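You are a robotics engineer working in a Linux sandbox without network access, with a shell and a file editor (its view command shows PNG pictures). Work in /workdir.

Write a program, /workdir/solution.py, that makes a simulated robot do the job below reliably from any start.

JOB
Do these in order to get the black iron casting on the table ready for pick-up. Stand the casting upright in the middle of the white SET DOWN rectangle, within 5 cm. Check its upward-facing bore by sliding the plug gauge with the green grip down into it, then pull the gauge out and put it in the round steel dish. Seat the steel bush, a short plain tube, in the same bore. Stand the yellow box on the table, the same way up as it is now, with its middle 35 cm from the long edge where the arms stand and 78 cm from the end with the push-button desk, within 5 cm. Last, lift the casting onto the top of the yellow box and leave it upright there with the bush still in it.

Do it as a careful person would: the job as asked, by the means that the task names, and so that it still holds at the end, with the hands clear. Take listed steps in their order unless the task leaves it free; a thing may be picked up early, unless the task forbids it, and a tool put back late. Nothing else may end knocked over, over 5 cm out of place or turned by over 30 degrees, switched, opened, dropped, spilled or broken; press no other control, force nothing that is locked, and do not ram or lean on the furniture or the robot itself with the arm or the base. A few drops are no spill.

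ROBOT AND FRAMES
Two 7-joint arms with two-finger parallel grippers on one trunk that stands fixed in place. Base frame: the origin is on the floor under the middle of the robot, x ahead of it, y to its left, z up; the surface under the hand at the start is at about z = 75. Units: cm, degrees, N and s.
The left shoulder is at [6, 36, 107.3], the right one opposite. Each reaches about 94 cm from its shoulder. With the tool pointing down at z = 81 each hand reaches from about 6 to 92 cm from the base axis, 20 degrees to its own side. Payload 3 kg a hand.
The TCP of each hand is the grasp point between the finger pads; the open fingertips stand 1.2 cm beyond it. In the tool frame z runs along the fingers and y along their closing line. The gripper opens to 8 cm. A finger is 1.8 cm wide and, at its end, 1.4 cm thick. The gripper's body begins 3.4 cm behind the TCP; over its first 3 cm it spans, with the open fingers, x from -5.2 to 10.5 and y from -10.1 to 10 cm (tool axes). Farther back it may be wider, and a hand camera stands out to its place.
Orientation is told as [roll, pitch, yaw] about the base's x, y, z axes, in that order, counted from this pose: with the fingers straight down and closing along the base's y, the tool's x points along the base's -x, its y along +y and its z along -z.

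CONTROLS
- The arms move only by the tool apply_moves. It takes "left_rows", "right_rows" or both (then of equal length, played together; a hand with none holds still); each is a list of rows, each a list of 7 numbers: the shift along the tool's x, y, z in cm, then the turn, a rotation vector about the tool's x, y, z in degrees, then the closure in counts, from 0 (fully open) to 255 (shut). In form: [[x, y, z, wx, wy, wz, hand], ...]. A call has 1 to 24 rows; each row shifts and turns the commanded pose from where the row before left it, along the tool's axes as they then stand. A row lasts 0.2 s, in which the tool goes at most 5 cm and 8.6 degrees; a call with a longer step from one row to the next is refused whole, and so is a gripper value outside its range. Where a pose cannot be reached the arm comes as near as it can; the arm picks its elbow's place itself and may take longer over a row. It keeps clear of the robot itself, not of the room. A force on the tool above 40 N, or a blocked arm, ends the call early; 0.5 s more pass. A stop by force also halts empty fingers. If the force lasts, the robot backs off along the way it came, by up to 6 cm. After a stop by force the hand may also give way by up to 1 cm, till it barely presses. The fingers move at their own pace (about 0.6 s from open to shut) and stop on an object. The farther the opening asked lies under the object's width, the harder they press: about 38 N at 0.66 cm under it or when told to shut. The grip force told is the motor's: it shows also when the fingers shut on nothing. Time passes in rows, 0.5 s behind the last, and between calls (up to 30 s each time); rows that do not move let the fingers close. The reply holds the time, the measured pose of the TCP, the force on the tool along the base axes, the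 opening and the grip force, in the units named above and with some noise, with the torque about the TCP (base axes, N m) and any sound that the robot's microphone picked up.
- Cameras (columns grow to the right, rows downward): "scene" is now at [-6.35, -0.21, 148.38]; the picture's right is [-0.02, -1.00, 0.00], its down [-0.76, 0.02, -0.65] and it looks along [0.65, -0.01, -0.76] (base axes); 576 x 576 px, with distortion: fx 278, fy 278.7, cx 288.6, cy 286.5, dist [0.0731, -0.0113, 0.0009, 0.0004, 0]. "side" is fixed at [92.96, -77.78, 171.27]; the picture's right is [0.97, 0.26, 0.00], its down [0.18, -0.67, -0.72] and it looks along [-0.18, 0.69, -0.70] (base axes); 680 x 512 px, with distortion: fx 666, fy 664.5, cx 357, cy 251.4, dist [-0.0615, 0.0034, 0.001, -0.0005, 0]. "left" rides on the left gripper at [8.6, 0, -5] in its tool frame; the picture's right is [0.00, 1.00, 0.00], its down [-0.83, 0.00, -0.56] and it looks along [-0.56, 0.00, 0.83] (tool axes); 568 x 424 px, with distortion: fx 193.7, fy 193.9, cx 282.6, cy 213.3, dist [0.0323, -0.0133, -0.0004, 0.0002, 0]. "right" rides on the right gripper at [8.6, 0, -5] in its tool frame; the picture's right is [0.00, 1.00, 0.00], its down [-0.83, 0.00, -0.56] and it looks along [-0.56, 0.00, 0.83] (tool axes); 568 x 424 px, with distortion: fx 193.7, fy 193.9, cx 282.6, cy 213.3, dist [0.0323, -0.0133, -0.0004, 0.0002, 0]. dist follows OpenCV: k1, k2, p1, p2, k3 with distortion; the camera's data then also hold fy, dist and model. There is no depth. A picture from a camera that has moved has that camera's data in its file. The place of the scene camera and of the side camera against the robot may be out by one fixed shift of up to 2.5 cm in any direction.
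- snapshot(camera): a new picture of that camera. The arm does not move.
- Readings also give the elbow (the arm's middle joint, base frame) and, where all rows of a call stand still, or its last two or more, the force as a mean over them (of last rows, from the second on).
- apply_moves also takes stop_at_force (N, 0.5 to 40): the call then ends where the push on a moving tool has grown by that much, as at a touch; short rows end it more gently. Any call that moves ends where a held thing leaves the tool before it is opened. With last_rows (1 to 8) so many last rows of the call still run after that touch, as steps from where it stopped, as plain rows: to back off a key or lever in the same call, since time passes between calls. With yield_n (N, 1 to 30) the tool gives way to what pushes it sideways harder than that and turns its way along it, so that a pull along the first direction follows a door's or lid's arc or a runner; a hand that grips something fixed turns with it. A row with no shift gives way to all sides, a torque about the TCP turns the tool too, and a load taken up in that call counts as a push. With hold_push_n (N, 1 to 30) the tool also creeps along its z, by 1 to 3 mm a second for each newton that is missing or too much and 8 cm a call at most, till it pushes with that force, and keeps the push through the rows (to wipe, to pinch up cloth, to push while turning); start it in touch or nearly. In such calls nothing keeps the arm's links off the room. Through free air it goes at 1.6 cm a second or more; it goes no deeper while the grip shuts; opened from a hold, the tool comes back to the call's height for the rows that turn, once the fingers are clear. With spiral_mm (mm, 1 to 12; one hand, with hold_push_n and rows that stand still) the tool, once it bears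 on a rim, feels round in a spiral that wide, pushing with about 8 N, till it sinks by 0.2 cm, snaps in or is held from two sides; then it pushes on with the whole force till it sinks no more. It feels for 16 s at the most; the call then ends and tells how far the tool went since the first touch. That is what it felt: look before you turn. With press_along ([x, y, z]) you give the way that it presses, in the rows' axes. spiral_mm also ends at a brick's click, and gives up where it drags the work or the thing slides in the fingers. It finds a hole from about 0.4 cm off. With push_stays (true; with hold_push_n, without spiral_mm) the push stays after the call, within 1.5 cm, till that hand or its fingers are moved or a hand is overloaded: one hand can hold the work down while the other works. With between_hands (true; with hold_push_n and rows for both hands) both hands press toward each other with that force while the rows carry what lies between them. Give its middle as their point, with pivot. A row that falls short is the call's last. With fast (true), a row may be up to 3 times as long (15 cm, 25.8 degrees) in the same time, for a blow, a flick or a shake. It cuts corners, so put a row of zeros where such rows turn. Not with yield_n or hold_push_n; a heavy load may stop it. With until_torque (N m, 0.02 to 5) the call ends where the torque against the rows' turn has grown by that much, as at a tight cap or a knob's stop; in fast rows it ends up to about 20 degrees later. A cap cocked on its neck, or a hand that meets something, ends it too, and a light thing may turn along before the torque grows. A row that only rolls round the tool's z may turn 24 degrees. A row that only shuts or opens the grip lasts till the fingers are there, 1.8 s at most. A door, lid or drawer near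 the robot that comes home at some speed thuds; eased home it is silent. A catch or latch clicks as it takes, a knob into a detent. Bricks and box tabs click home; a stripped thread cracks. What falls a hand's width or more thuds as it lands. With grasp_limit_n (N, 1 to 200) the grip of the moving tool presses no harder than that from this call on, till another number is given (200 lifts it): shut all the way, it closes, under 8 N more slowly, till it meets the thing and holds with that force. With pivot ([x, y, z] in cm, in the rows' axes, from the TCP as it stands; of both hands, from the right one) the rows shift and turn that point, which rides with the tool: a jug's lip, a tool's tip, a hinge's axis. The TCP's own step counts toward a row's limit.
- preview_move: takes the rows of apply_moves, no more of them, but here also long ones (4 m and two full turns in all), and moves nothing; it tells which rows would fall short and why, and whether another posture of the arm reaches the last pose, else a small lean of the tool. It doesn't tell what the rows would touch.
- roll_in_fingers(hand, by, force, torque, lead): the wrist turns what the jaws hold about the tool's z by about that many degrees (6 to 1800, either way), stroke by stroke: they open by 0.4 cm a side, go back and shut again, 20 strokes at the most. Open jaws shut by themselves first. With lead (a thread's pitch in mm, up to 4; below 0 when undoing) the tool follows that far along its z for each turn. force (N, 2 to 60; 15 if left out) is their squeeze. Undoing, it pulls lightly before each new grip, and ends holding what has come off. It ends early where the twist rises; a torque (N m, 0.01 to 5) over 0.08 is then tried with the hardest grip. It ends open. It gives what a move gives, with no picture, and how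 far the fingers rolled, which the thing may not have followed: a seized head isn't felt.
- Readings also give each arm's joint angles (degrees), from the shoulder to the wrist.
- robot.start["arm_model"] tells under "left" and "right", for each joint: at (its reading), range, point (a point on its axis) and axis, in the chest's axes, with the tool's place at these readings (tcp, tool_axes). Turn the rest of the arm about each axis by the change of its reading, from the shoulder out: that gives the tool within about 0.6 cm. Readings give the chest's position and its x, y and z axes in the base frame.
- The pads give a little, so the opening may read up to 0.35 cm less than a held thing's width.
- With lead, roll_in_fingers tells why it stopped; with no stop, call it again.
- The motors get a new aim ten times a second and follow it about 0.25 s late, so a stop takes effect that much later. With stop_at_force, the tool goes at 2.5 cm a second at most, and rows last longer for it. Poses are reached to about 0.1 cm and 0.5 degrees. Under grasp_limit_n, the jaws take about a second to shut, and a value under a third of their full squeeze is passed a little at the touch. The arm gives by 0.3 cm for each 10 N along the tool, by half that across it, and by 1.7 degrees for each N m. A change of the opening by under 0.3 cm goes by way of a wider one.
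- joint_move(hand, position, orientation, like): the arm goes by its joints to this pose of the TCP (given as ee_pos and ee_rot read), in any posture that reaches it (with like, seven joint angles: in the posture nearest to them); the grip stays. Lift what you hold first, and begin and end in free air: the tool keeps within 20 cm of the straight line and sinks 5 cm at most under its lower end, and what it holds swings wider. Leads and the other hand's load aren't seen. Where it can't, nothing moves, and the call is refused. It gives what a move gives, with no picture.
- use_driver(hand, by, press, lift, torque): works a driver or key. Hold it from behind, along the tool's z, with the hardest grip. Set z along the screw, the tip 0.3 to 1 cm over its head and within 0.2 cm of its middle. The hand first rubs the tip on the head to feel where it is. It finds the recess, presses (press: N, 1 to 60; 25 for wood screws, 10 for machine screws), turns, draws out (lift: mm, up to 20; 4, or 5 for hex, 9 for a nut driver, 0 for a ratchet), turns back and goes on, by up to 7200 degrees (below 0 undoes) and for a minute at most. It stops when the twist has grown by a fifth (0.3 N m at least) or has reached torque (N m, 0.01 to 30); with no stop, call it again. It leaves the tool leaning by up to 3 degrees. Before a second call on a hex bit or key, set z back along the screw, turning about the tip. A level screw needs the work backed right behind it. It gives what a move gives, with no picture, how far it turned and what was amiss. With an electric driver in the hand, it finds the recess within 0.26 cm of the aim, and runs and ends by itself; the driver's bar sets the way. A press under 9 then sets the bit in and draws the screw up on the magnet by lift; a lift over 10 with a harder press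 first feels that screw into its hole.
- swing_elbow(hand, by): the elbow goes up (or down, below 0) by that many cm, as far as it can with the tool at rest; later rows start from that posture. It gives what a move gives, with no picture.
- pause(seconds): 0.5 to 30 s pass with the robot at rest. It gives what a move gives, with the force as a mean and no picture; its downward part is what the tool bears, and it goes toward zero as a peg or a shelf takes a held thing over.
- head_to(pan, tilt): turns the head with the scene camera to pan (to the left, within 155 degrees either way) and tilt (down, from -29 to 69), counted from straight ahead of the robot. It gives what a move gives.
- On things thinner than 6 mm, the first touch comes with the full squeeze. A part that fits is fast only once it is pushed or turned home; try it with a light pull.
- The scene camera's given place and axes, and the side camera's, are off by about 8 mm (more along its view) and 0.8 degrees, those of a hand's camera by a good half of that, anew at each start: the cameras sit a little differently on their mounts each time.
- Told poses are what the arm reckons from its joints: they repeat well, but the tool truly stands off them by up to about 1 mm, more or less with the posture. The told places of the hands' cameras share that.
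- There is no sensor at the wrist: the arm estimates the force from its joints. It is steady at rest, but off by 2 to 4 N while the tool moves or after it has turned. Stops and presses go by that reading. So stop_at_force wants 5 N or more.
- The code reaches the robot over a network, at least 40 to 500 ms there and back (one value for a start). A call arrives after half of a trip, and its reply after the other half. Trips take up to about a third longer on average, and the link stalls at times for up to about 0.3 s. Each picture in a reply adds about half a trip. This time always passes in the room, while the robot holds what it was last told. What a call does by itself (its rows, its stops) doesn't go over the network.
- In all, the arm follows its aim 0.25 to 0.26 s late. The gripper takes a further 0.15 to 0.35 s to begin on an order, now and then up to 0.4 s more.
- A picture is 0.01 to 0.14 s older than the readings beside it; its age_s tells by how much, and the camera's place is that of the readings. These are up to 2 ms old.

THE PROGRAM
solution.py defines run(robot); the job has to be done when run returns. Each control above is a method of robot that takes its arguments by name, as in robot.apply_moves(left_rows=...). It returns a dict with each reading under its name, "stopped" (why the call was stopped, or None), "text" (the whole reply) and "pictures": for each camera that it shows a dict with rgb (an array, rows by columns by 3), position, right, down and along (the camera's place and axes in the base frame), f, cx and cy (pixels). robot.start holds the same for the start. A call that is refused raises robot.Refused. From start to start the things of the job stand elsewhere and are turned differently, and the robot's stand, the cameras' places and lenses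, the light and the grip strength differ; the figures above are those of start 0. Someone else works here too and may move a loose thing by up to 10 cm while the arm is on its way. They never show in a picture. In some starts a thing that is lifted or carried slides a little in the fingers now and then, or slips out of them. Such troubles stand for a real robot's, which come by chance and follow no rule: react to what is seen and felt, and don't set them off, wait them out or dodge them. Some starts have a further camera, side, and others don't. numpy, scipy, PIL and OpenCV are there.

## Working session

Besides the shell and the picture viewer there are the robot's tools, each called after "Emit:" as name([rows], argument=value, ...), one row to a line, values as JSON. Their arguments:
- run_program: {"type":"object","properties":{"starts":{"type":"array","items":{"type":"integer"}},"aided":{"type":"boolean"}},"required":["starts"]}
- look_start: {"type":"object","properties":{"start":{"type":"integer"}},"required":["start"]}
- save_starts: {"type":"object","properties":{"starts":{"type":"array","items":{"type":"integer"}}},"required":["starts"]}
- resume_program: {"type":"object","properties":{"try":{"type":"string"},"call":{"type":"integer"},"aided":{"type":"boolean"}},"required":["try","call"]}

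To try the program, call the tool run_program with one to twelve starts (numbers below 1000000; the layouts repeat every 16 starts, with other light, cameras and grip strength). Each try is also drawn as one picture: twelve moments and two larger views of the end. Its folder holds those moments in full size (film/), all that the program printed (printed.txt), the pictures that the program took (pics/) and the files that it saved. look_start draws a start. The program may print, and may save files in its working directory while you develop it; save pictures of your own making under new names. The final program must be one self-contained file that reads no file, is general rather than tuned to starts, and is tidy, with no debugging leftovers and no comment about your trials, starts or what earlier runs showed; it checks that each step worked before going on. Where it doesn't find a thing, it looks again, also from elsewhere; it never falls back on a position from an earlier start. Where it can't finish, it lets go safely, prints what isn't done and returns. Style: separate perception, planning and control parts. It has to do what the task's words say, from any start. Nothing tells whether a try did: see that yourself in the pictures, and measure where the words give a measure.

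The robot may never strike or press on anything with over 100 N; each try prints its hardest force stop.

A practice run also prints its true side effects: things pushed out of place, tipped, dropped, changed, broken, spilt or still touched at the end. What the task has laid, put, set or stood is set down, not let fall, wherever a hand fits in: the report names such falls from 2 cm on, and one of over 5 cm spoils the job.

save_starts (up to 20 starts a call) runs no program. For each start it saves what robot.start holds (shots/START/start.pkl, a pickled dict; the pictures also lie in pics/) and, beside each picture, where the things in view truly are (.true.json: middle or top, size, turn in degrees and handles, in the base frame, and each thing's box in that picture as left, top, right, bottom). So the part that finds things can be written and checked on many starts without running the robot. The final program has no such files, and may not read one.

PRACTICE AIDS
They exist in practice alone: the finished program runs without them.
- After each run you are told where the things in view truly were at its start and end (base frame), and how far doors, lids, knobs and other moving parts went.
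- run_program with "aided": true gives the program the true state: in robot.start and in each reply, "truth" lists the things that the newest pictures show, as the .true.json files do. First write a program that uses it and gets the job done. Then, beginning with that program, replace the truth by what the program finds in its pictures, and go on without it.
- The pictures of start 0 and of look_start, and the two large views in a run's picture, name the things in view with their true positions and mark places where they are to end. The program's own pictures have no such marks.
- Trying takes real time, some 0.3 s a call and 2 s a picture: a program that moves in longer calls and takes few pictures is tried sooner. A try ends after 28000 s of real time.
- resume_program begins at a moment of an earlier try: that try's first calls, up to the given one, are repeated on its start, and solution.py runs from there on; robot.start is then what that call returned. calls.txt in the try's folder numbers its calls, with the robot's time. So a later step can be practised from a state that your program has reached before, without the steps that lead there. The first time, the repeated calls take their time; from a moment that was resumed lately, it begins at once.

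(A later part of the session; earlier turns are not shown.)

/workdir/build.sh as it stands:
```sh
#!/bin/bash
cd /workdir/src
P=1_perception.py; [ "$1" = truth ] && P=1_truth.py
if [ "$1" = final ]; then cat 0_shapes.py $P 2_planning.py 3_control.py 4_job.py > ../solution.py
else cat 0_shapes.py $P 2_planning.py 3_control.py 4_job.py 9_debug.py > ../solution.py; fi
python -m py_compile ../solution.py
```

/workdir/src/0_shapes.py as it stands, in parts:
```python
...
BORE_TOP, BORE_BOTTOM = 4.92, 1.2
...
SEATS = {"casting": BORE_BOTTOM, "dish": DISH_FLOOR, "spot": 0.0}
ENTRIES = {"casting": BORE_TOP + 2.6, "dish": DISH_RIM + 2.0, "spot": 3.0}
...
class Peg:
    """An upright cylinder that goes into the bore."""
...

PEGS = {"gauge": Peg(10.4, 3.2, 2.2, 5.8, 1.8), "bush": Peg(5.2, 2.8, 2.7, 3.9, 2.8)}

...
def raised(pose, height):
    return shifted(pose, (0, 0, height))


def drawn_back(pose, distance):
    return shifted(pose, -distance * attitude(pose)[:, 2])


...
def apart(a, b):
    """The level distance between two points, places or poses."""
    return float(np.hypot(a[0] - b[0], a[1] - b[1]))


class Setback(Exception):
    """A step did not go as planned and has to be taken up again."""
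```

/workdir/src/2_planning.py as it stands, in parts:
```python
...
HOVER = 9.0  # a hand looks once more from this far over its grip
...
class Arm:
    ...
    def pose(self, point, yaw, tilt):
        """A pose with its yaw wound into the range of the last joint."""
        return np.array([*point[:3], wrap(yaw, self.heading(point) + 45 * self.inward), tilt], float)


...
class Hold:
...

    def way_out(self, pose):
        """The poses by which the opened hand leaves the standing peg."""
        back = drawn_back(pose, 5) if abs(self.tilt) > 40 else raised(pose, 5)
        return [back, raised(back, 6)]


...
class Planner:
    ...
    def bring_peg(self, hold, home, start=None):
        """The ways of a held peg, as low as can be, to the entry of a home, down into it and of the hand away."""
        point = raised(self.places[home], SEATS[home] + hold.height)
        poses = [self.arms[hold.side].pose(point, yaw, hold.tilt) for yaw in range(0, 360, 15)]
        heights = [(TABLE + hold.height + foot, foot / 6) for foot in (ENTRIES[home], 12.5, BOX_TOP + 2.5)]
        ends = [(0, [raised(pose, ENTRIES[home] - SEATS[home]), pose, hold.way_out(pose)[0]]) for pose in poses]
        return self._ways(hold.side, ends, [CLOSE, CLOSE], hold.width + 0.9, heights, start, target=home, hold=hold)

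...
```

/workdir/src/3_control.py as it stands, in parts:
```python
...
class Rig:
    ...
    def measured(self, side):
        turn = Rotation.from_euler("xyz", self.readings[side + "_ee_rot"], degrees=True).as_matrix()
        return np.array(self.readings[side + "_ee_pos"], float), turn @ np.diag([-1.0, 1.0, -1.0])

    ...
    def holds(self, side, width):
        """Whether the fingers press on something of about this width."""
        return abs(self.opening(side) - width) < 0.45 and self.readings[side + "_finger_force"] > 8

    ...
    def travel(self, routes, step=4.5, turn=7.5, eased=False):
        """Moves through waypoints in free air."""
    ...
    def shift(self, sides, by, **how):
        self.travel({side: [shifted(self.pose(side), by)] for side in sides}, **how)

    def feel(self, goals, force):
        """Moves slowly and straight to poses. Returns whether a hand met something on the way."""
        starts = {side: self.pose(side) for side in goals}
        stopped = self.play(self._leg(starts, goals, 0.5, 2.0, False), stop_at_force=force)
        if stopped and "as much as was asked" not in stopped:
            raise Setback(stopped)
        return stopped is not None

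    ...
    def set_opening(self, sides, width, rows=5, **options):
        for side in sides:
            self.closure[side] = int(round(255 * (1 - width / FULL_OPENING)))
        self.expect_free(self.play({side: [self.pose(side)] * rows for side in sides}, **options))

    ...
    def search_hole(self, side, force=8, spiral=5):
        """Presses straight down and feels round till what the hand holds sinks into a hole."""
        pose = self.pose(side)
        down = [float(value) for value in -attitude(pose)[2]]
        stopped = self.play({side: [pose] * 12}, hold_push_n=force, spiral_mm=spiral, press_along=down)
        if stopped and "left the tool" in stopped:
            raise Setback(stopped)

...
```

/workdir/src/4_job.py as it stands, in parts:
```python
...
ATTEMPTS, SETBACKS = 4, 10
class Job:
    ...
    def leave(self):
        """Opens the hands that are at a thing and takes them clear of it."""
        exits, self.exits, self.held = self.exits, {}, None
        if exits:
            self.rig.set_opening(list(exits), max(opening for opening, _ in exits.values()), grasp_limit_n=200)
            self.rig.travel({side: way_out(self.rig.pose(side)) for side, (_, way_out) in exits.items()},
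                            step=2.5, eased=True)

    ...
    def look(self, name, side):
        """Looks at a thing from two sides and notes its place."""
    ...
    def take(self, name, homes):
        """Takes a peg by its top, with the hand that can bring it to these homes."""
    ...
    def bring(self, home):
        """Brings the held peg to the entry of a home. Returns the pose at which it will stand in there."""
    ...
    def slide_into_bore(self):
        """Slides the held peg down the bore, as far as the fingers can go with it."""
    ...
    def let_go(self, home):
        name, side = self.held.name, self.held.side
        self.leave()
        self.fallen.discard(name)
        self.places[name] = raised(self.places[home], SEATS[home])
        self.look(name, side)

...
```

```bash
cd /workdir && cat src/4_job.py
```

```text
# ======================================================================================================
# The job
# ======================================================================================================

# Poses for the survey: x and y from the middle of the rectangle, yaw and tilt.
SURVEY = {"left": [(-14, 3, 70, 0), (-14, 0, 0, -10), (-8, -2, -90, 0), (-5, -5, -165, 0)],
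          "right": [(-14, -18, -45, 0), (-16, -22, 10, -5), (-10, -20, 90, 0), (-8, -15, 165, 0)]}
HEIGHTS = {"box": BOX_TOP, "casting": BORE_TOP, "dish": DISH_RIM, "gauge": 8.0, "bush": 5.2}
ATTEMPTS, SETBACKS = 4, 10


class Job:
    def __init__(self, robot):
        self.rig = Rig(robot)
        self.eyes = Eyes(self.rig)
        self.places = {}
        self.planner = Planner(self.rig, self.places)
        self.box_goal = None
        self.surveyed = False  # whether the places are fresh from a survey
        self.checked = False  # whether the gauge has been down the bore
        self.held = None  # the hold on the peg that is in a hand
        self.fallen = set()  # the pegs that have slipped out and were not set down since
        self.lifted = None  # while the casting is in the air: the grips on it, where it stood and where it goes
        self.exits = {}  # for each hand that is at a thing: how wide it opens, and its way out from a pose

    # ---- getting about ----

    def confirmed(self, side, ways):
        """The best of some ways that the robot itself finds in reach, or None."""
        return next((way for way in ways[:8] if self.rig.in_reach({side: way.route[1:]})), None)

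    def go(self, side, ways):
        way = self.confirmed(side, ways)
        if way:
            self.rig.travel({side: way.route})
        return way

    def park(self, *sides):
        rig, arms = self.rig, self.planner.arms
        for attempt in range(ATTEMPTS + 2):
            ways = {side: self.planner.ways_to_rest(side) for side in sides
                    if np.abs(rig.joints(side) - arms[side].rest).max() > 10}
            if not ways:
                return
            for side in sorted(ways, key=lambda side: cheapest(ways[side])):
                if self.go(side, ways[side]) or (attempt and rig.pose(side)[2] > CRUISE - 6):
                    if rig.swing(side, PARKED[side], arms[side].rest):
                        break
            else:
                rig.play({side: [drawn_back(rig.pose(side), way) for way in (2, 4, 6)] for side in ways})
        raise Setback("an arm finds no way back to its rest")

    def leave(self):
        """Opens the hands that are at a thing and takes them clear of it."""
        exits, self.exits, self.held = self.exits, {}, None
        if exits:
            self.rig.set_opening(list(exits), max(opening for opening, _ in exits.values()), grasp_limit_n=200)
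            self.rig.travel({side: way_out(self.rig.pose(side)) for side, (_, way_out) in exits.items()},
                            step=2.5, eased=True)

    # ---- looking ----

    def survey(self):
        """Looks over the table with both hands and notes the places of all things."""
        first = self.box_goal is None
        if first:
            self.places["area"] = self.eyes.rough_area()
        views = []
        for side in SIDES[::-1]:
            self.park(other(side))
            arm, taken = self.planner.arms[side], []
            for dx, dy, yaw, tilt in SURVEY[side]:
                out = self.places["area"][:2] + (dx, dy) - arm.shoulder[:2]
                point = arm.shoulder[:2] + out * min(1, 68 / np.linalg.norm(out))
                if self.go(side, self.planner.ways_to(side, arm.pose([*point, CRUISE], yaw, tilt))):
                    taken.append(self.eyes.take(side))
            if first:
                self.places["area"] = self.eyes.calibrate(side, taken, self.places["area"])
            views += taken
        if first:
            self.box_goal = self.eyes.box_goal(views, self.places["area"])
        for name in HEIGHTS:
            place = self.eyes.find(name, views, self.places)
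            if place is None:
                raise Setback(f"the {name} is not to be seen")
            self.places[name] = place
        self.surveyed = True

    def look(self, name, side):
        """Looks at a thing from two sides and notes its place."""
        point, views, yaw = raised(self.places[name], HEIGHTS[name])[:3], [], None
        for _ in range(2):
            way = self.go(side, self.planner.viewpoints(side, point, 30 if name == "box" else 24, yaw))
            if way:
                views.append(self.eyes.take(side))
                yaw = way.route[-1][3]
        place = self.eyes.find(name, views, self.places, self.places[name])
        if place is None:
            raise Setback(f"the {name} is not where it was")
        self.places[name] = place

    def glance(self, name, side):
        """Looks at a thing from where the hand is. Notes its place and tells whether it has stayed there."""
        before = self.places[name]
        place = self.eyes.find(name, [self.eyes.take(side)], self.places, before)
        if place is None or lying(place) != lying(before):
            raise Setback(f"the {name} is not where it was")
        place[3] = wrap(place[3], before[3])
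        self.places[name] = place
        is_round = name not in ("casting", "box") and not lying(place)
        return apart(place, before) < 1.0 and (is_round or abs(place[3] - before[3]) < (12 if lying(place) else 5))

    # ---- the casting ----

    def enter_carry(self, spots):
        """Clears the way for the casting if need be, and swings the arms to the start of a carry."""
        planner, start = self.planner, self.places["casting"]
        self.park(*SIDES)
        movable = [name for name in (*PEGS, "box") if self.places[name][2] == TABLE == start[2] == spots[0][0][2]]
        carries = planner.casting_carries(spots, movable)
        if carries and carries[0].blockers:
            for name in carries[0].blockers:
                self.put_aside(name, planner.places_aside(name, carries[0]))
            self.park(*SIDES)
            carries = planner.casting_carries(spots)
        for carry in [carry for carry in carries if not carry.blockers][:10]:
            routes = {side: carry_route(grip, start, carry.goal, carry.height) for side, grip in carry.grips.items()}
            order = planner.entry_order(carry)
            if order and all(self.rig.swing(side, routes[side][0], carry.postures[side]) for side in order):
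                if self.rig.in_reach(routes):
                    return carry, routes
            self.park(*SIDES)
        raise Setback("the two hands cannot carry the casting there")

    def put_aside(self, name, places):
        for place in places[:6]:
            if name == "box":
                return self.draw_box(place[:2])
            self.places["spot"] = place
            if self.planner.hold_for(name, ["spot"]):
                return self.stand(name, "spot")
        raise Setback(f"the {name} is in the way, and there is no place for it")

    def reach_walls(self, carry, routes):
        """Brings the open hands down over the walls. Returns whether the casting has stayed in its place."""
        rig = self.rig
        rig.set_opening(SIDES, WALL_OPENING)
        rig.travel({side: route[:3] for side, route in routes.items()})
        self.exits = dict.fromkeys(SIDES, (WALL_OPENING, lambda pose: [drawn_back(pose, 8)]))
        for height in (HOVER - 4, 0):
            seen = {}
            for side in SIDES:
                if not self.glance("casting", side):
                    return False
                seen[side] = self.places["casting"]
            self.places["casting"] = (seen["left"] + seen["right"]) / 2
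            poses = {side: grip_at(seen[side], carry.grips[side]) for side in SIDES}
            rig.travel({side: [np.array([*pose[:2], rig.pose(side)[2], *pose[3:]])] for side, pose in poses.items()})
            self.exits = dict.fromkeys(SIDES, (WALL_OPENING - 0.5, off_wall))
            if rig.feel({side: raised(pose, height) for side, pose in poses.items()}, 9):
                raise Setback("a hand met something on its way down to the casting")
        return True

    def carry_casting(self, spots):
        rig = self.rig
        for _ in range(ATTEMPTS):
            carry, routes = self.enter_carry(spots)
            if self.reach_walls(carry, routes):
                break
            self.leave()
        else:
            raise Setback("the casting does not stay in its place")
        rig.close_gently(SIDES)
        if not all(rig.holds(side, 1.75) for side in SIDES):
            raise Setback("the fingers missed the casting's walls")
        start = self.places["casting"]
        grips = {side: np.array([*to_local(start, rig.pose(side)[:3]), rig.pose(side)[3] - start[3], grip[4]])
                 for side, grip in carry.grips.items()}
        self.lifted = grips, start, carry.goal
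        self.move_casting(raised(start, 2), 0.6)
        if rig.load(SIDES) < 0.7 * CASTING_WEIGHT:
            raise Setback("the casting did not come up")
        self.move_casting(raised(start, carry.height - start[2]))
        self.move_casting(raised(carry.goal, carry.height - carry.goal[2]))
        self.move_casting(raised(carry.goal, 2.8))
        self.lower_casting(4.3)
        self.note_casting(carry.goal)
        self.leave()
        self.park(*SIDES)

    def note_casting(self, place):
        for name in self.planner.cargo():
            self.places[name] = raised(place, BORE_BOTTOM)
        self.places["casting"] = place

    def move_casting(self, goal, step=2.4):
        rig, start, grips = self.rig, self.places["casting"], self.lifted[0]
        way = max(np.linalg.norm(goal[:3] - start[:3]) / step, abs(goal[3] - start[3]) / 6)
        stations = [casting_between(start, goal, share) for share in progress(int(np.ceil(1.5 * way + 0.01)), True)]
        stopped = rig.play({side: [grip_at(place, grips[side]) for place in stations] for side in SIDES})
        self.note_casting(min(stations[::-1], key=lambda place: sum(
            np.linalg.norm(grip_at(place, grips[side])[:3] - rig.pose(side)[:3]) for side in SIDES)))
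        rig.expect_free(stopped)
        if not all(rig.holds(side, 1.75) for side in SIDES):
            raise Setback("a hand has lost its grip on the casting")

    def lower_casting(self, depth):
        """Lowers both hands till the casting's weight is off them."""
        rig = self.rig
        rig.feel({side: raised(rig.pose(side), -depth) for side in SIDES}, 8)
        for _ in range(14):
            if rig.load(SIDES) < 8:
                self.lifted = None
                return
            rig.shift(SIDES, (0, 0, -0.25), step=0.2)
        raise Setback("the casting found nothing to stand on")

    def casting_to_area(self):
        middle = self.places["area"][:3]
        toward = self.planner.arms["right"].shoulder - middle
        toward = np.array([*toward[:2], 0]) / np.hypot(*toward[:2])
        self.carry_casting([(middle + off * toward, yaw + flip, off / 2 + abs(yaw - 90) / 100)
                            for off in (0, 2.5) for yaw in (60, 90, 120) for flip in (0, 180)])
        self.look("casting", "left")

    def casting_to_box(self):
        box = self.places["box"]
        along = to_base([0, 0, 0, box[3]], (0, 1, 0))
        along = along * np.sign(along @ (self.planner.arms["left"].shoulder - box[:3]))
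        top = to_base(box, BOX_TOP_MIDDLE)
        self.carry_casting([(top + off * along, box[3] + 90 + turn + flip, off / 2 + abs(turn) / 30)
                            for off in (0, 2.5) for turn in (0, -30, 30, -60, 60, 90) for flip in (0, 180)])

    # ---- the gauge and the bush ----

    def reach_peg(self, hold, route):
        """Brings the open hand down a route to a peg and shuts it. Returns whether the peg had stayed in its place."""
        rig, name, side, planned = self.rig, hold.name, hold.side, self.places[hold.name]
        opening, clear = PEGS[name].width + PEG_PLAY, 4.5 if lying(planned) else PEGS[name].pinch + 1.5
        rig.set_opening([side], opening)
        rig.travel({side: route[:-1]})
        grip = np.array([*to_local(planned, route[-1][:3]), route[-1][3] - planned[3], route[-1][4]])
        for height in (clear, 0):
            if not self.glance(name, side):
                self.leave()
                return False
            pose = grip_at(self.places[name] if lying(planned) else [*self.places[name][:3], planned[3]], grip)
            self.exits = {side: (opening, lambda pose: [raised(pose, HOVER)])}
            if height:
                rig.travel({side: [raised(pose, HOVER), raised(pose, height)]}, step=3)
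        rig.travel({side: [raised(pose, clear)]})
        rig.trim(side, raised(pose, clear))
        if rig.feel({side: raised(rig.pose(side), -clear)}, 8):
            raise Setback(f"the hand met something on its way down to the {name}")
        rig.set_opening([side], 0)
        if not rig.holds(side, hold.width):
            raise Setback(f"the fingers missed the {name}")
        self.held, self.exits = hold, {side: (PEGS[name].width + 0.9, hold.way_out)}
        self.fallen.add(name)
        rig.shift([side], (0, 0, 3 if planned[2] == TABLE else 5), step=0.9)
        return True

    def take(self, name, homes):
        """Takes a peg by its top, with the hand that can bring it to these homes."""
        for _ in range(ATTEMPTS):
            if self.held:
                return
            self.park(*SIDES)
            if lying(self.places[name]):
                self.set_upright(name)
                continue
            hold = self.planner.hold_for(name, homes)
            way = hold and self.confirmed(hold.side, self.planner.take_peg(hold))
            if not way:
                raise Setback(f"no hand can take the {name} where it has to go")
            self.reach_peg(hold, way.route)
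        if not self.held:
            raise Setback(f"the {name} does not stay in its place")

    def set_upright(self, name):
        spot = self.places.get("spot")
        plan = self.planner.righting(name)
        if not plan:
            raise Setback(f"the {name} lies where no hand can pick it up")
        hold, way, self.places["spot"] = plan
        if self.reach_peg(hold, way.route):
            self.stand(name, "spot")
        if spot is not None:
            self.places["spot"] = spot

    def bring(self, home):
        """Brings the held peg to the entry of a home. Returns the pose at which it will stand in there."""
        rig, hold = self.rig, self.held
        for _ in range(ATTEMPTS):
            way = self.confirmed(hold.side, self.planner.bring_peg(hold, home))
            if not way:
                raise Setback(f"the hand cannot bring the {hold.name} to the {home}")
            rig.travel({hold.side: way.route[:4]}, step=4, eased=True)
            if not rig.holds(hold.side, hold.width):
                raise Setback(f"the {hold.name} has slipped out")
            if home == "spot" or self.glance(home, hold.side):
                entry = np.array([*self.places[home][:2], *way.route[3][2:]])
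                rig.travel({hold.side: [entry]})
                rig.trim(hold.side, entry, hold.height)
                return raised(entry, SEATS[home] - ENTRIES[home])
        raise Setback(f"the {home} does not stay in its place")

    def slide_into_bore(self):
        """Slides the held peg down the bore, as far as the fingers can go with it."""
        rig, hold = self.rig, self.held
        seated = self.bring("casting")
        short = max(-0.6, PEGS[hold.name].pinch + BORE_TOP - BORE_BOTTOM - PEGS[hold.name].length + 0.15)
        rig.feel({hold.side: raised(rig.pose(hold.side), seated[2] + short - rig.pose(hold.side)[2])}, 6)
        if rig.measured(hold.side)[0][2] > seated[2] + max(short, 0) + 0.3:
            rig.search_hole(hold.side)
        point = rig.measured(hold.side)[0]
        if point[2] > seated[2] + 1.8 or apart(point, seated) > 1.0 or not rig.holds(hold.side, hold.width):
            raise Setback(f"the {hold.name} did not go down into the bore")

    def let_go(self, home):
        name, side = self.held.name, self.held.side
        self.leave()
        self.fallen.discard(name)
        self.places[name] = raised(self.places[home], SEATS[home])
        self.look(name, side)

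    def stand(self, name, home):
        """Stands a peg in the dish or on a spot of the table."""
        self.take(name, [home])
        seated, side = self.bring(home), self.held.side
        if not self.rig.feel({side: raised(self.rig.pose(side), seated[2] - 1.2 - self.rig.pose(side)[2])}, 6):
            raise Setback(f"the {name} found nothing to stand on")
        self.let_go(home)

    def check_bore(self):
        self.take("gauge", ["casting", "dish"])
        self.slide_into_bore()
        self.rig.shift([self.held.side], (0, 0, 5), step=0.9)
        self.checked = True

    def gauge_to_dish(self):
        self.stand("gauge", "dish")

    def seat_bush(self):
        self.take("bush", ["casting"])
        self.slide_into_bore()
        self.let_go("casting")

    # ---- the box ----

    def draw_box(self, goal):
        rig = self.rig
        self.park(*SIDES)
        self.look("box", "right")
        for _ in range(ATTEMPTS):
            self.park(*SIDES)
            slide = next((slide for slide in self.planner.box_slides(goal)[:8]
                          if self.confirmed(slide[1], slide[:1])), None)
            if not slide:
                raise Setback("no hand can get hold of the box")
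            way, side, grip, width = slide
            rig.set_opening([side], BOX_OPENING)
            rig.travel({side: way.route[:4]})
            if self.glance("box", side):
                break
        else:
            raise Setback("the box does not stay in its place")
        pose = grip_at(self.places["box"], grip)
        pose[3] = wrap(pose[3], way.route[3][3])
        rig.travel({side: [drawn_back(pose, HOVER), drawn_back(pose, 4.5)]}, step=3)
        self.exits = {side: (BOX_OPENING, lambda pose: [drawn_back(pose, HOVER)])}
        if rig.feel({side: pose}, 7):
            raise Setback("the hand met something on its way to the box")
        rig.set_opening([side], 0)
        if not rig.holds(side, width):
            raise Setback("the fingers missed the box")
        rig.travel({side: [shifted(pose, by) for by in box_shifts(self.places["box"], goal)]}, step=1.5, eased=True)
        self.places["box"][:2] = goal
        self.leave()
        self.park(*SIDES)
        self.look("box", "right")

    def move_box(self):
        self.draw_box(self.box_goal)

    # ---- the whole ----

    def stands_in(self, name, home, within):
        place, seat = self.places[name], raised(self.places[home], SEATS[home])
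        return name not in self.fallen and apart(place, seat) < within and abs(place[2] - seat[2]) < 0.6

    def undone(self):
        """The steps that the known places still call for, in their order, each with what it is for."""
        middle, box = to_base(self.places["casting"], CASTING_MIDDLE), self.places["box"]
        on_box = middle[2] > TABLE + BOX_TOP / 2
        box_off = apart(box, self.box_goal) > TOLERANCE - 1.5
        calls = [
            (on_box and box_off or not self.checked and apart(middle, self.places["area"]) > TOLERANCE - 1,
             self.casting_to_area, "standing the casting in the rectangle"),
            (not self.checked, self.check_bore, "checking the bore"),
            (not self.stands_in("gauge", "dish", 5.5), self.gauge_to_dish, "putting the gauge in the dish"),
            (not self.stands_in("bush", "casting", 1.2), self.seat_bush, "seating the bush"),
            (box_off, self.move_box, "standing the box in its place"),
            (not on_box, self.casting_to_box, "lifting the casting onto the box")]
        return [(step, purpose) for called, step, purpose in calls if called]

    def free_hands(self):
        """Sets down what the hands hold and takes them clear."""
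        rig, hold = self.rig, self.held
        if self.lifted and rig.load(SIDES) > CASTING_WEIGHT / 2:
            grips, *ends = self.lifted
            here = self.places["casting"]
            if ends:
                self.lifted, end = (grips,), min(ends, key=lambda end: apart(end, here))
                self.move_casting(raised(end, max(0, here[2] - end[2])))
            self.lower_casting(here[2] - TABLE + 1.5)
        self.lifted = None
        if hold and rig.holds(hold.side, hold.width):
            rig.shift([hold.side], (0, 0, max(0, TABLE + 6 + hold.height - rig.pose(hold.side)[2])), step=0.9)
            for _, self.places["spot"] in self.planner.free_places(hold.name, self.places[hold.name]):
                if self.planner.bring_peg(hold, "spot"):
                    return self.stand(hold.name, "spot")
        self.leave()

    def do(self):
        setbacks, troubled = 0, False
        while setbacks <= SETBACKS:
            try:
                if troubled:
                    self.free_hands()
                if troubled or not self.places:
                    self.survey()
                troubled = False
                if self.undone():
                    self.surveyed = False
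                    self.undone()[0][0]()
                elif not self.surveyed:
                    self.survey()
                else:
                    self.park(*SIDES)
                    return print("The job is done.")
            except (Setback, self.rig.robot.Refused) as setback:
                print("Setback:", str(setback).split("\n")[0][:120])
                setbacks, troubled = setbacks + 1, True
        print("Not done")


def run(robot):
    Job(robot).do()
```

```bash
cd /workdir && cat src/9_debug.py; cat dev/off.py; cat dev/geo.py; cat dev/tl.sh dev/ctx.sh; ls dev runs
```

```text
# ---------------- practice only ----------------
import pickle, time, traceback
SHOTS, STEP, ARMS = [], [''], {}
np.set_printoptions(precision=2, suppress=True, linewidth=200)
_log = open('log.txt', 'w')
_print = print
def log(*a):
    _print(*a, file=_log, flush=True)

def _picture(self, camera):
    got = self.robot.snapshot(camera=camera)
    self.truth = got.get('truth')
    SHOTS.append(dict(cam=camera, pic=got['pictures'][camera], truth=self.truth, step=STEP[0], clock=self.readings['clock'], caller=[f.name for f in traceback.extract_stack()[-6:-1]],
                      pose=self.pose(camera) if camera in SIDES else None, opening=self.opening(camera) if camera in SIDES else None))
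    return got['pictures'][camera]
Rig.picture = _picture

_play = Rig.play
def play(self, paths, **o):
    if not ARMS: ARMS.update({h: Arm(h, self.robot.start) for h in SIDES})
    pred = {h: ARMS[h].follow(self.joints(h), np.array([paths[h]]))[0][0, -1] for h in paths}
    s = _play(self, paths, **o); r = self.readings
    for h in paths:
        if not s and np.abs(pred[h] - self.joints(h)).max() > 12: print('  POSTURE t%.0f' % r['clock'], STEP[0], h, np.round(pred[h]).astype(int), np.round(self.joints(h)).astype(int))
    log('   t%.0f' % r['clock'], traceback.extract_stack()[-2].name, *[(h[0], np.round(r[h + '_ee_pos'], 2).tolist(), np.round(self.pose(h)[3:]).tolist(), 'F', np.round(r[h + '_wrist_force']).astype(int).tolist(), 'w', r[h + '_gripper_width'], round(r[h + '_finger_force']), 'q', np.round(r[h + '_joint angles']).astype(int).tolist()) for h in paths], s or '')
    if s and 'as much as was asked' not in s and 'it sank' not in s: print('  STOP t%.0f' % r['clock'], STEP[0])
    return s
Rig.play = play

_swing = Rig.swing
def swing(self, side, pose, posture):
    q0, t0 = self.joints(side), self.readings['clock']
    if not _swing(self, side, pose, posture):
        print('  NOSWING', STEP[0], side); return False
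    log('   t%.0f swing' % self.readings['clock'], side, pose, np.round(q0).astype(int), '->', np.round(self.joints(side)).astype(int), '%.1fs' % (self.readings['clock'] - t0))
    if np.abs(self.joints(side) - posture).max() > 15: print('  SWING', STEP[0], side, np.round(posture).astype(int), np.round(self.joints(side)).astype(int))
    return True
Rig.swing = swing
_in_reach = Rig.in_reach
def in_reach(self, routes):
    r = _in_reach(self, routes)
    if not r: print('  NOREACH', STEP[0])
    return r
Rig.in_reach = in_reach

def _wrap(cls, name, show=None, loud=False):
    f = getattr(cls, name)
    def g(self, *a, **k):
        t = time.process_time()
        if loud: STEP[0] = name; log('STEP', name)
        r = f(self, *a, **k)
        log(name, [x for x in a if isinstance(x, (str, int, float))], '->', show(self, r) if show else r, '(%.1fs)' % (time.process_time() - t))
        return r
    setattr(cls, name, g)
for _n in ('survey', 'casting_to_area', 'check_bore', 'gauge_to_dish', 'seat_bush', 'move_box', 'casting_to_box'): _wrap(Job, _n, loud=True)
_wrap(Eyes, 'find'); _wrap(Planner, 'hold_for'); _wrap(Planner, 'box_slides', lambda s, r: r and (round(float(r[0][0].cost), 1), r[0][1:]))
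_wrap(Planner, 'righting', lambda s, r: r and (r[0], r[1].cost, r[1].route[-1], r[2])); _wrap(Job, 'confirmed', lambda s, r: r and (round(float(r.cost), 1), r.route[2:]))
_wrap(Planner, 'casting_carries', lambda s, r: (len(r), r and r[0])); _wrap(Planner, 'places_aside', lambda s, r: r[:2])

_glance = Job.glance
def glance(self, name, side):
    before = self.places[name].copy(); r = _glance(self, name, side)
    if not r: print('  MOVED', STEP[0], name, before, '->', self.places[name], 't%.0f' % self.rig.readings['clock'])
    if self.held and self.rig.truth:
        for t in self.rig.truth:
            if t['name'].endswith(self.held.name):
                d = np.array(t['centre']) - self.rig.measured(side)[0]; d[2] += self.held.height - PEGS[self.held.name].length / 2
                log('held', t['name'], d, t['tilt'])
                if np.abs(d).max() > 0.3 or t['tilt'] > 1: print('  SLID', t['name'], d, t['tilt'])
    return r
Job.glance = glance
_put_aside = Job.put_aside
def put_aside(self, name, places):
    print('  aside', name, self.places[name], places[:1]); return _put_aside(self, name, places)
Job.put_aside = put_aside

_run = run
def run(robot):
    try:
        _run(robot)
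    except Exception:
        log(traceback.format_exc()); _print('CRASH', traceback.format_exc()[-500:])
    finally:
        pickle.dump(SHOTS, open('shots.pkl', 'wb'))

def print(*a, **k):
    log('PRINT', *a); _print(*a, **k)
"""offline harness for the planner"""
import sys, pickle, json, time, importlib.util, os
import numpy as np
np.set_printoptions(precision=2, suppress=True, linewidth=200)
src = ''.join(open('/workdir/src/' + f).read() for f in ('0_shapes.py', '1_truth.py', '2_planning.py', '3_control.py', '4_job.py'))
import types
S = types.ModuleType('S'); sys.modules['S'] = S; exec(compile(src, 'S', 'exec'), S.__dict__)
class FakeRig:
    def __init__(s, start):
        s.readings = start; s.q = {h: np.array(start[h + '_joint angles'], float) for h in S.SIDES}
        s.p = {h: np.array([*start[h + '_ee_pos'], start[h + '_ee_rot'][2], 0.]) for h in S.SIDES}
        s.arms = {h: S.Arm(h, start) for h in S.SIDES}
    def pose(s, h): return s.p[h].copy()
    def joints(s, h): return s.q[h].copy()
    def opening(s, h): return 8.0
    def go(s, h, route):
        r = np.array([[s.p[h]] + list(route)])
        q, m = s.arms[h].follow(s.q[h], S.subdivide(r, S.steps_for(r) * 2)); s.q[h] = q[0, -1]; s.p[h] = np.array(route[-1], float)
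def truth(n):
    T = {}
    for c in ('scene', 'side', 'left', 'right'):
        f = f'/workdir/shots/{n}/pics/000_{c}.true.json'
        if os.path.exists(f):
            j = json.load(open(f)); j = j if isinstance(j, list) else j['things']
            for t in j: T.setdefault(t['name'], t)
    return T
def setup(n):
    st = pickle.load(open(f'/workdir/shots/{n}/start.pkl', 'rb')); rig = FakeRig(st); T = truth(n)
    places = {'area': np.array([*T['fixture table set-down area']['top'], 0.0])}
    E = S.Eyes(rig)
    for name in S.HEIGHTS: places[name] = E.find(name, [list(T.values())], places)
    return rig, places, S.Planner(rig, places)
def why(pl, routes, stages, opening, target=None, pinched=True, without=()):
    routes = {h: np.array([r], float) for h, r in routes.items()}
    counts = np.max([S.steps_for(e) for e in routes.values()], 0); stage = np.repeat(stages, counts); leg = np.repeat(np.arange(len(counts)), counts)
    balls = {}; out = []
    for h, arm in pl.arms.items():
        q = pl.rig.joints(h)[None, None]
        if h in routes:
            path = S.subdivide(routes[h], counts); q, st = arm.follow(q[0, 0], path); st = st[0]; st[stage == S.UNCHECKED] = 0
            i = st.argmax(); out.append(f'{h} strain {st[i]:.1f} leg{leg[i]} q{np.round(q[0, i]).astype(int).tolist()}')
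            pts = S.in_base(path, np.vstack([S.HAND_POINTS, S.finger_points(opening)]))[0]; c, r = arm.balls(q)
            for name, place in pl.places.items():
                if name in without: continue
                live = stage <= (S.CLOSE if name == target else S.GONE); g = S.gap_to(name, place, pts)
                if pinched and name == target: g[stage == S.CLOSE, len(S.HAND_POINTS):] = 99
                g[~live] = 99; a = (S.gap_to(name, place, c[0, :, :-4]) - r[:-4]); a[~live] = 99
                if g.min() < 1.2: i, j = np.unravel_index(g.argmin(), g.shape); out.append(f'{h} hand-{name} {g.min():.2f} leg{leg[i]} pt{np.vstack([S.HAND_POINTS, S.finger_points(opening)])[j]}')
                if a.min() < 2: i, j = np.unravel_index(a.argmin(), a.shape); out.append(f'{h} arm-{name} {a.min():.2f} leg{leg[i]} ball{j}')
        balls[h] = arm.balls(q)
    (l, lr), (r, rr) = balls['left'], balls['right']
    b = (np.linalg.norm(l[..., None, :] - r[..., None, :, :], axis=-1) - lr[:, None] - rr)[0]; b[stage == S.UNCHECKED] = 99
    i, j, k = np.unravel_index(b.argmin(), b.shape); out.append(f'between {b.min():.2f} leg{leg[i]} balls {j},{k}')
    return ' | '.join(out)
import numpy as np, cv2, pickle
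from scipy.spatial.transform import Rotation as Ro
from scipy.optimize import least_squares
from scipy.ndimage import map_coordinates
np.set_printoptions(precision=2, suppress=True, linewidth=200)
class V:
    def __init__(s, pic, mount=np.zeros(6)):
        s.rgb=pic['rgb']; s.g=cv2.cvtColor(s.rgb,cv2.COLOR_RGB2GRAY).astype(np.float32)
        R=np.array([pic['right'],pic['down'],pic['along']],float).T
        u,_,vt=np.linalg.svd(R); s.R0=u@vt; s.p0=np.array(pic['position'],float)
        s.f=np.array([pic['f'],pic['fy']]); s.c=np.array([pic['cx'],pic['cy']]); s.d=np.array(pic['dist'],float)
        s.set(mount)
    def set(s,m):
        s.R=s.R0@Ro.from_rotvec(np.radians(m[3:6])).as_matrix(); s.p=s.p0+s.R0@m[:3]
    def proj(s,P):
        q=(np.asarray(P,float)-s.p)@s.R
        z=np.maximum(q[...,2],1e-3); x=q[...,0]/z; y=q[...,1]/z; r=x*x+y*y
        k1,k2,p1,p2,k3=s.d; k=1+r*(k1+r*(k2+r*k3))
        u=np.stack([x*k+2*p1*x*y+p2*(r+2*x*x), y*k+p1*(r+2*y*y)+2*p2*x*y],-1)*s.f+s.c
        u[r>4.2]=-1e4
        return u
    def ray(s,u):
        K=np.array([[s.f[0],0,s.c[0]],[0,s.f[1],s.c[1]],[0,0,1]])
        u=np.asarray(u,float)
        n=cv2.undistortPointsIter(u.reshape(-1,1,2),K,s.d,None,None,(3,30,1e-6)).reshape(u.shape)
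        d=np.concatenate([n,np.ones(n.shape[:-1]+(1,))],-1)@s.R.T
        return d/np.linalg.norm(d,axis=-1,keepdims=True)
    def plane(s,u,z):
        d=s.ray(u); return s.p+d*((z-s.p[2])/d[...,2])[...,None]
    def warp(s,o,ex,ey,nx,ny,img=None):
        P=np.asarray(o)+np.arange(nx)[None,:,None]*np.asarray(ex)+np.arange(ny)[:,None,None]*np.asarray(ey)
        u=s.proj(P).astype(np.float32)
        return cv2.remap(s.rgb if img is None else img,u[...,0],u[...,1],cv2.INTER_CUBIC)
def gam(im,g=0.6): return (255*(np.clip(im,0,255)/255.)**g).astype(np.uint8)
def grid(im,s,x0,y0,dy=-1,col=(0,255,0)):
    im=np.ascontiguousarray(im); h,w=im.shape[:2]
    for k in range(int(w/s)+1):
        cv2.line(im,(int(s*k),0),(int(s*k),6),col,1); cv2.putText(im,str(k+x0),(int(s*k)-5,18),0,0.35,col,1)
        for j in range(int(h/s)+1):
            if s*j<h and s*k<w: im[int(s*j),int(s*k)]=col
    for k in range(int(h/s)+1): cv2.line(im,(0,int(s*k)),(6,int(s*k)),col,1); cv2.putText(im,str(y0+dy*k),(8,int(s*k)+4),0,0.35,col,1)
    return im
from scipy.ndimage import gaussian_filter1d
def sides(x,n=24):
    cx,cy,th,a,b=x[:5]; c,s=np.cos(np.radians(th)),np.sin(np.radians(th)); ex=np.array([c,s,0]); ey=np.array([-s,c,0]); o=np.array([cx,cy,75])
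    P=[];N=[];T=[]
    for sg in (-1,1):
        for t in np.linspace(-b+1.5,b-1.5,2*n): P.append(o+sg*a*ex+t*ey); N.append(ex); T.append(ey)
        for t in np.linspace(-a+1.5,a-1.5,n): P.append(o+sg*b*ey+t*ex); N.append(ey); T.append(ex)
    return np.array(P),np.array(N),np.array(T)
def ridge(v,P,N,w):
    t=np.arange(-w-1.2,w+1.21,0.05)
    u=v.proj(P[:,None]+t[None,:,None]*N[:,None]); g=map_coordinates(np.log(v.g+10),[u[...,1],u[...,0]],order=1,cval=np.nan)
    g=gaussian_filter1d(g,3,axis=1)
    k=18
    r=np.minimum(g[:,k:-k]-g[:,:-2*k],g[:,k:-k]-g[:,2*k:]); r=np.nan_to_num(r,nan=-9)
    i=r.argmax(1); sc=r.max(1)
    out=[];idx=[]
    for j in np.where(sc>0.25)[0]:
        c=i[j]+k; seg=np.exp(g[j,c-k:c+k+1]); base=np.linspace(seg[0],seg[-1],len(seg)); wv=np.maximum(seg-base-0.3*(seg-base).max(),0)
        tc=(wv*t[c-k:c+k+1]).sum()/wv.sum(); out.append(P[j]+tc*N[j]); idx.append(j)
    return np.array(idx,int), v.proj(np.array(out).reshape(-1,3))
def calib(vs,c,verbose=True):
    x=np.array([c[0],c[1],0,10.4,20.5,0,0,0,0,0,0.])
    for w in [1.5,0.8,0.4]:
        obs=[]
        P,N,T=sides(x)
        for v in vs:
            v.set(x[5:]); obs.append(ridge(v,P,N,w))
        def res(x,per=False):
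            P,N,T=sides(x); o=[]
            for v,(i,u) in zip(vs,obs):
                v.set(x[5:]); a=v.proj(P[i]); b=v.proj(P[i]+0.1*T[i])-a; b/=np.linalg.norm(b,axis=1,keepdims=True)+1e-9
                o.append((u-a)[:,0]*b[:,1]-(u-a)[:,1]*b[:,0])
            return o if per else np.concatenate(o)
        r=least_squares(res,x,loss='cauchy',f_scale=0.3); x=r.x
    if verbose: print(x,np.median(abs(r.fun)),len(r.fun),[round(float(np.median(abs(o))),2) for o in res(x,True) if len(o)])
    for v in vs: v.set(x[5:])
    return x
#!/bin/bash
# tail of a run's log: tl.sh RUN N
tail -n ${2:-8} /workdir/runs/$1/log.txt | sed "s/'//g; s/np.float64//g; s/array//g" | cut -c1-${3:-330}
#!/bin/bash
# context round setbacks: ctx.sh RUN before after maxcount width
grep -m ${4:-2} -B ${2:-5} -A ${3:-1} "PRINT Setback" /workdir/runs/$1/log.txt | sed "s/'//g; s/np.float64//g; s/array//g" | grep -v "PRINT   STOP" | cut -c1-${5:-300}
dev:
cloud.npy
ctx.sh
e1.py
e10.py
e2.py
e3.py
e4.py
e5.py
e6.py
e7.py
e8.py
e9.py
geo.py
kin.py
m0.npy
m1.py
m2.py
m3.py
m4.py
m5.py
m6.py
mount0.npy
o1.py
o2.py
o3.py
o4.py
o5.py
o6.py
o7.py
o8.py
off.py
p1.py
p2.py
tl.sh
xlib.py

runs:
002_start0
003_start0
004_start0
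005_start0
006_start7
007_start7
008_start10
008_start12
008_start2
008_start3
008_start4
008_start7
009_start0
010_start0
011_start0
012_start2
012_start5
012_start8
013_start15
014_start0
015_start0
016_start5
017_start0
018_start1
018_start2
018_start3
018_start4
018_start5
018_start6
018_start7
018_start8
019_start0
020_start3
020_start4
020_start9
021_start4
022_start10
022_start11
022_start12
022_start13
022_start14
022_start15
022_start3
022_start5
022_start7
022_start9
023_start10
023_start12
023_start14
023_start15
```

```bash
cd /workdir && python - <<'E'
import re
p='src/0_shapes.py'; s=open(p).read()
s=s.replace('"bush": Peg(5.2, 2.8, 2.7, 3.9, 2.8)','"bush": Peg(5.2, 2.8, 2.6, 3.9, 2.8)')
open(p,'w').write(s)
p='src/2_planning.py'; s=open(p).read()
s=s.replace('''    def way_out(self, pose):''','''    def lowest(self, home):
        """How low the peg's foot gets in a home while it is held: the fingers have to stay over the bore's rim."""
        peg = PEGS[self.name]
        return max(SEATS[home], BORE_TOP + 0.2 + peg.pinch - peg.length if home == "casting" else 0)

    def way_out(self, pose):''')
s=s.replace('''        point = raised(self.places[home], SEATS[home] + hold.height)
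''','''        point = raised(self.places[home], hold.lowest(home) + hold.height)
''')
s=s.replace('''[raised(pose, ENTRIES[home] - SEATS[home]), pose, hold.way_out(pose)[0]]''','''[raised(pose, ENTRIES[home] - hold.lowest(home)), pose, hold.way_out(pose)[0]]''')
open(p,'w').write(s)
p='src/4_job.py'; s=open(p).read()
s=s.replace('''Returns the pose at which it will stand in there."""''','''Returns the lowest pose that the hand can have in there."""''')
s=s.replace('''return raised(entry, SEATS[home] - ENTRIES[home])''','''return raised(entry, hold.lowest(home) - ENTRIES[home])''')
old=s[s.index('    def slide_into_bore'):s.index('    def let_go')]
new='''    def slide_into_bore(self):
        """Slides the held peg down the bore, to the bottom or as far as the fingers can go with it."""
        rig, hold = self.rig, self.held
        lowest = self.bring("casting")
        rig.feel({hold.side: at_height(rig.pose(hold.side), lowest[2] - (0.6 if hold.name == "gauge" else 0))}, 6)
        if rig.measured(hold.side)[0][2] > lowest[2] + 0.3:
            rig.search_hole(hold.side)
        point = rig.measured(hold.side)[0]
        if point[2] > lowest[2] + 1.5 or apart(point, lowest) > 1.0 or not rig.holds(hold.side, hold.width):
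            raise Setback(f"the {hold.name} did not go down into the bore")

    def push_home(self):
        """Lets the bush go in the bore and pushes on it with the shut fingers, which feel how high it stands."""
        rig, hold, side = self.rig, self.held, self.held.side
        seated = at_height(rig.pose(side), self.places["casting"][2] + BORE_BOTTOM + hold.height + PEGS["bush"].pinch)
        self.held, self.exits = None, {side: (0, lambda pose: [raised(pose, HOVER)])}
        rig.set_opening([side], hold.width + 0.9)
        rig.travel({side: [raised(seated, 2.5)]}, step=2)
        rig.set_opening([side], 0)
        if not rig.feel({side: raised(seated, -0.8)}, 8) or rig.measured(side)[0][2] > seated[2] + 0.4:
            raise Setback("the bush is not at the bottom of the bore")

'''
s=s.replace(old,new)
old=s[s.index('    def let_go'):s.index('    def check_bore')]
new='''    def let_go(self, hold, home):
        self.leave()
        self.fallen.discard(hold.name)
        self.places[hold.name] = raised(self.places[home], SEATS[home])
        self.look(hold.name, hold.side)

    def stand(self, name, home):
        """Stands a peg in the dish or on a spot of the table."""
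        hold = self.take(name, [home])
        lowest = self.bring(home)
        if not self.rig.feel({hold.side: at_height(self.rig.pose(hold.side), lowest[2] - 1.2)}, 6):
            raise Setback(f"the {name} found nothing to stand on")
        self.let_go(hold, home)

'''
s=s.replace(old,new)
s=s.replace('''        self.take("gauge", ["casting", "dish"])
        self.slide_into_bore()
        self.rig.shift([self.held.side], (0, 0, 5), step=0.9)''','''        hold = self.take("gauge", ["casting", "dish"])
        self.slide_into_bore()
        self.rig.shift([hold.side], (0, 0, 5), step=0.9)''')
s=s.replace('''        self.take("bush", ["casting"])
        self.slide_into_bore()
        self.let_go("casting")''','''        hold = self.take("bush", ["casting"])
        self.slide_into_bore()
        self.push_home()
        self.let_go(hold, "casting")''')
s=s.replace('''        """Takes a peg by its top, with the hand that can bring it to these homes."""
        for _ in range(ATTEMPTS):
            if self.held:
                return
''','''        """Takes a peg by its top, with the hand that can bring it to these homes. Returns the hold on it."""
        for _ in range(ATTEMPTS):
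            if self.held:
                break
''')
s=s.replace('''            raise Setback(f"the {name} does not stay in its place")

    def set_upright''','''            raise Setback(f"the {name} does not stay in its place")
        return self.held

    def set_upright''')
open(p,'w').write(s)
p='src/0_shapes.py'; s=open(p).read()
s=s.replace('''def drawn_back(''','''def at_height(pose, height):
    return raised(pose, height - pose[2])


def drawn_back(''')
open(p,'w').write(s)
E
./build.sh truth && echo ok
```

```text
ok
```

Emit:
run_program(starts=[14], aided=true)

```text
start 14: the program ran to its end; ended at 364 s after 234 calls; force stops 0; side effects: none; picture: runs/024_start14/film.png
truly, at the start (base frame, cm): iron casting middle [39.1, -4.5, 79.9], turned 96.0 degrees; fixture table set-down area top [61.0, 17.0, 75.0], turned -180.0 degrees; plug gauge middle [46.4, 21.3, 80.2], turned -131.0 degrees; bore top [39.9, -7.9, 76.2], turned 96.0 degrees; steel parts dish middle [35.2, 41.1, 77.1], turned -135.0 degrees; steel bush middle [68.7, -2.3, 77.6], turned -22.0 degrees; yellow box middle [81.7, -30.1, 85.8], turned -91.0 degrees; fixture table top [83.0, 3.0, 75.0], turned -180.0 degrees
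truly, at the end (base frame, cm): iron casting middle [60.0, -20.8, 101.5], turned 118.0 degrees; fixture table set-down area top [61.0, 17.0, 75.0], turned -180.0 degrees; plug gauge middle [35.2, 41.1, 81.6], turned -56.0 degrees; bore top [62.0, -23.7, 97.8], turned 118.0 degrees; steel parts dish middle [35.2, 41.1, 77.1], turned -135.0 degrees; steel bush middle [62.0, -23.7, 100.4], turned 117.0 degrees; yellow box middle [60.0, -20.1, 85.8], turned -92.0 degrees; fixture table top [83.0, 3.0, 75.0], turned -180.0 degrees; outer green start button middle [57.5, 48.7, 81.8], slid to -0.0 (shut 0.0, open 0.4); blue reset button middle [63.5, 48.7, 81.8], slid to -0.0 (shut 0.0, open 0.4); red emergency stop middle [70.5, 48.7, 83.6], slid to 0.0 (shut 0.0, open 0.8)
truly, parts that move: outer green start button slides from 0 (shut) to 4 (open) mm: -0 at the start, -0 to -0 on the way, -0 at the end; blue reset button slides from 0 (shut) to 4 (open) mm: -0 at the start, -0 to -0 on the way, -0 at the end; red emergency stop slides from 0 (shut) to 8 (open) mm: 0 at the start, 0 to 0 on the way, 0 at the end; power switch turns from 0 (shut) to 90 (open) degrees: 90 at the start, 90 to 90 on the way, 90 at the end
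  MOVED seat_bush bush [ 68.7  -2.3  75.  -22. ] -> [ 60.6  -6.8  75.  -15. ] t164
The job is done.
```

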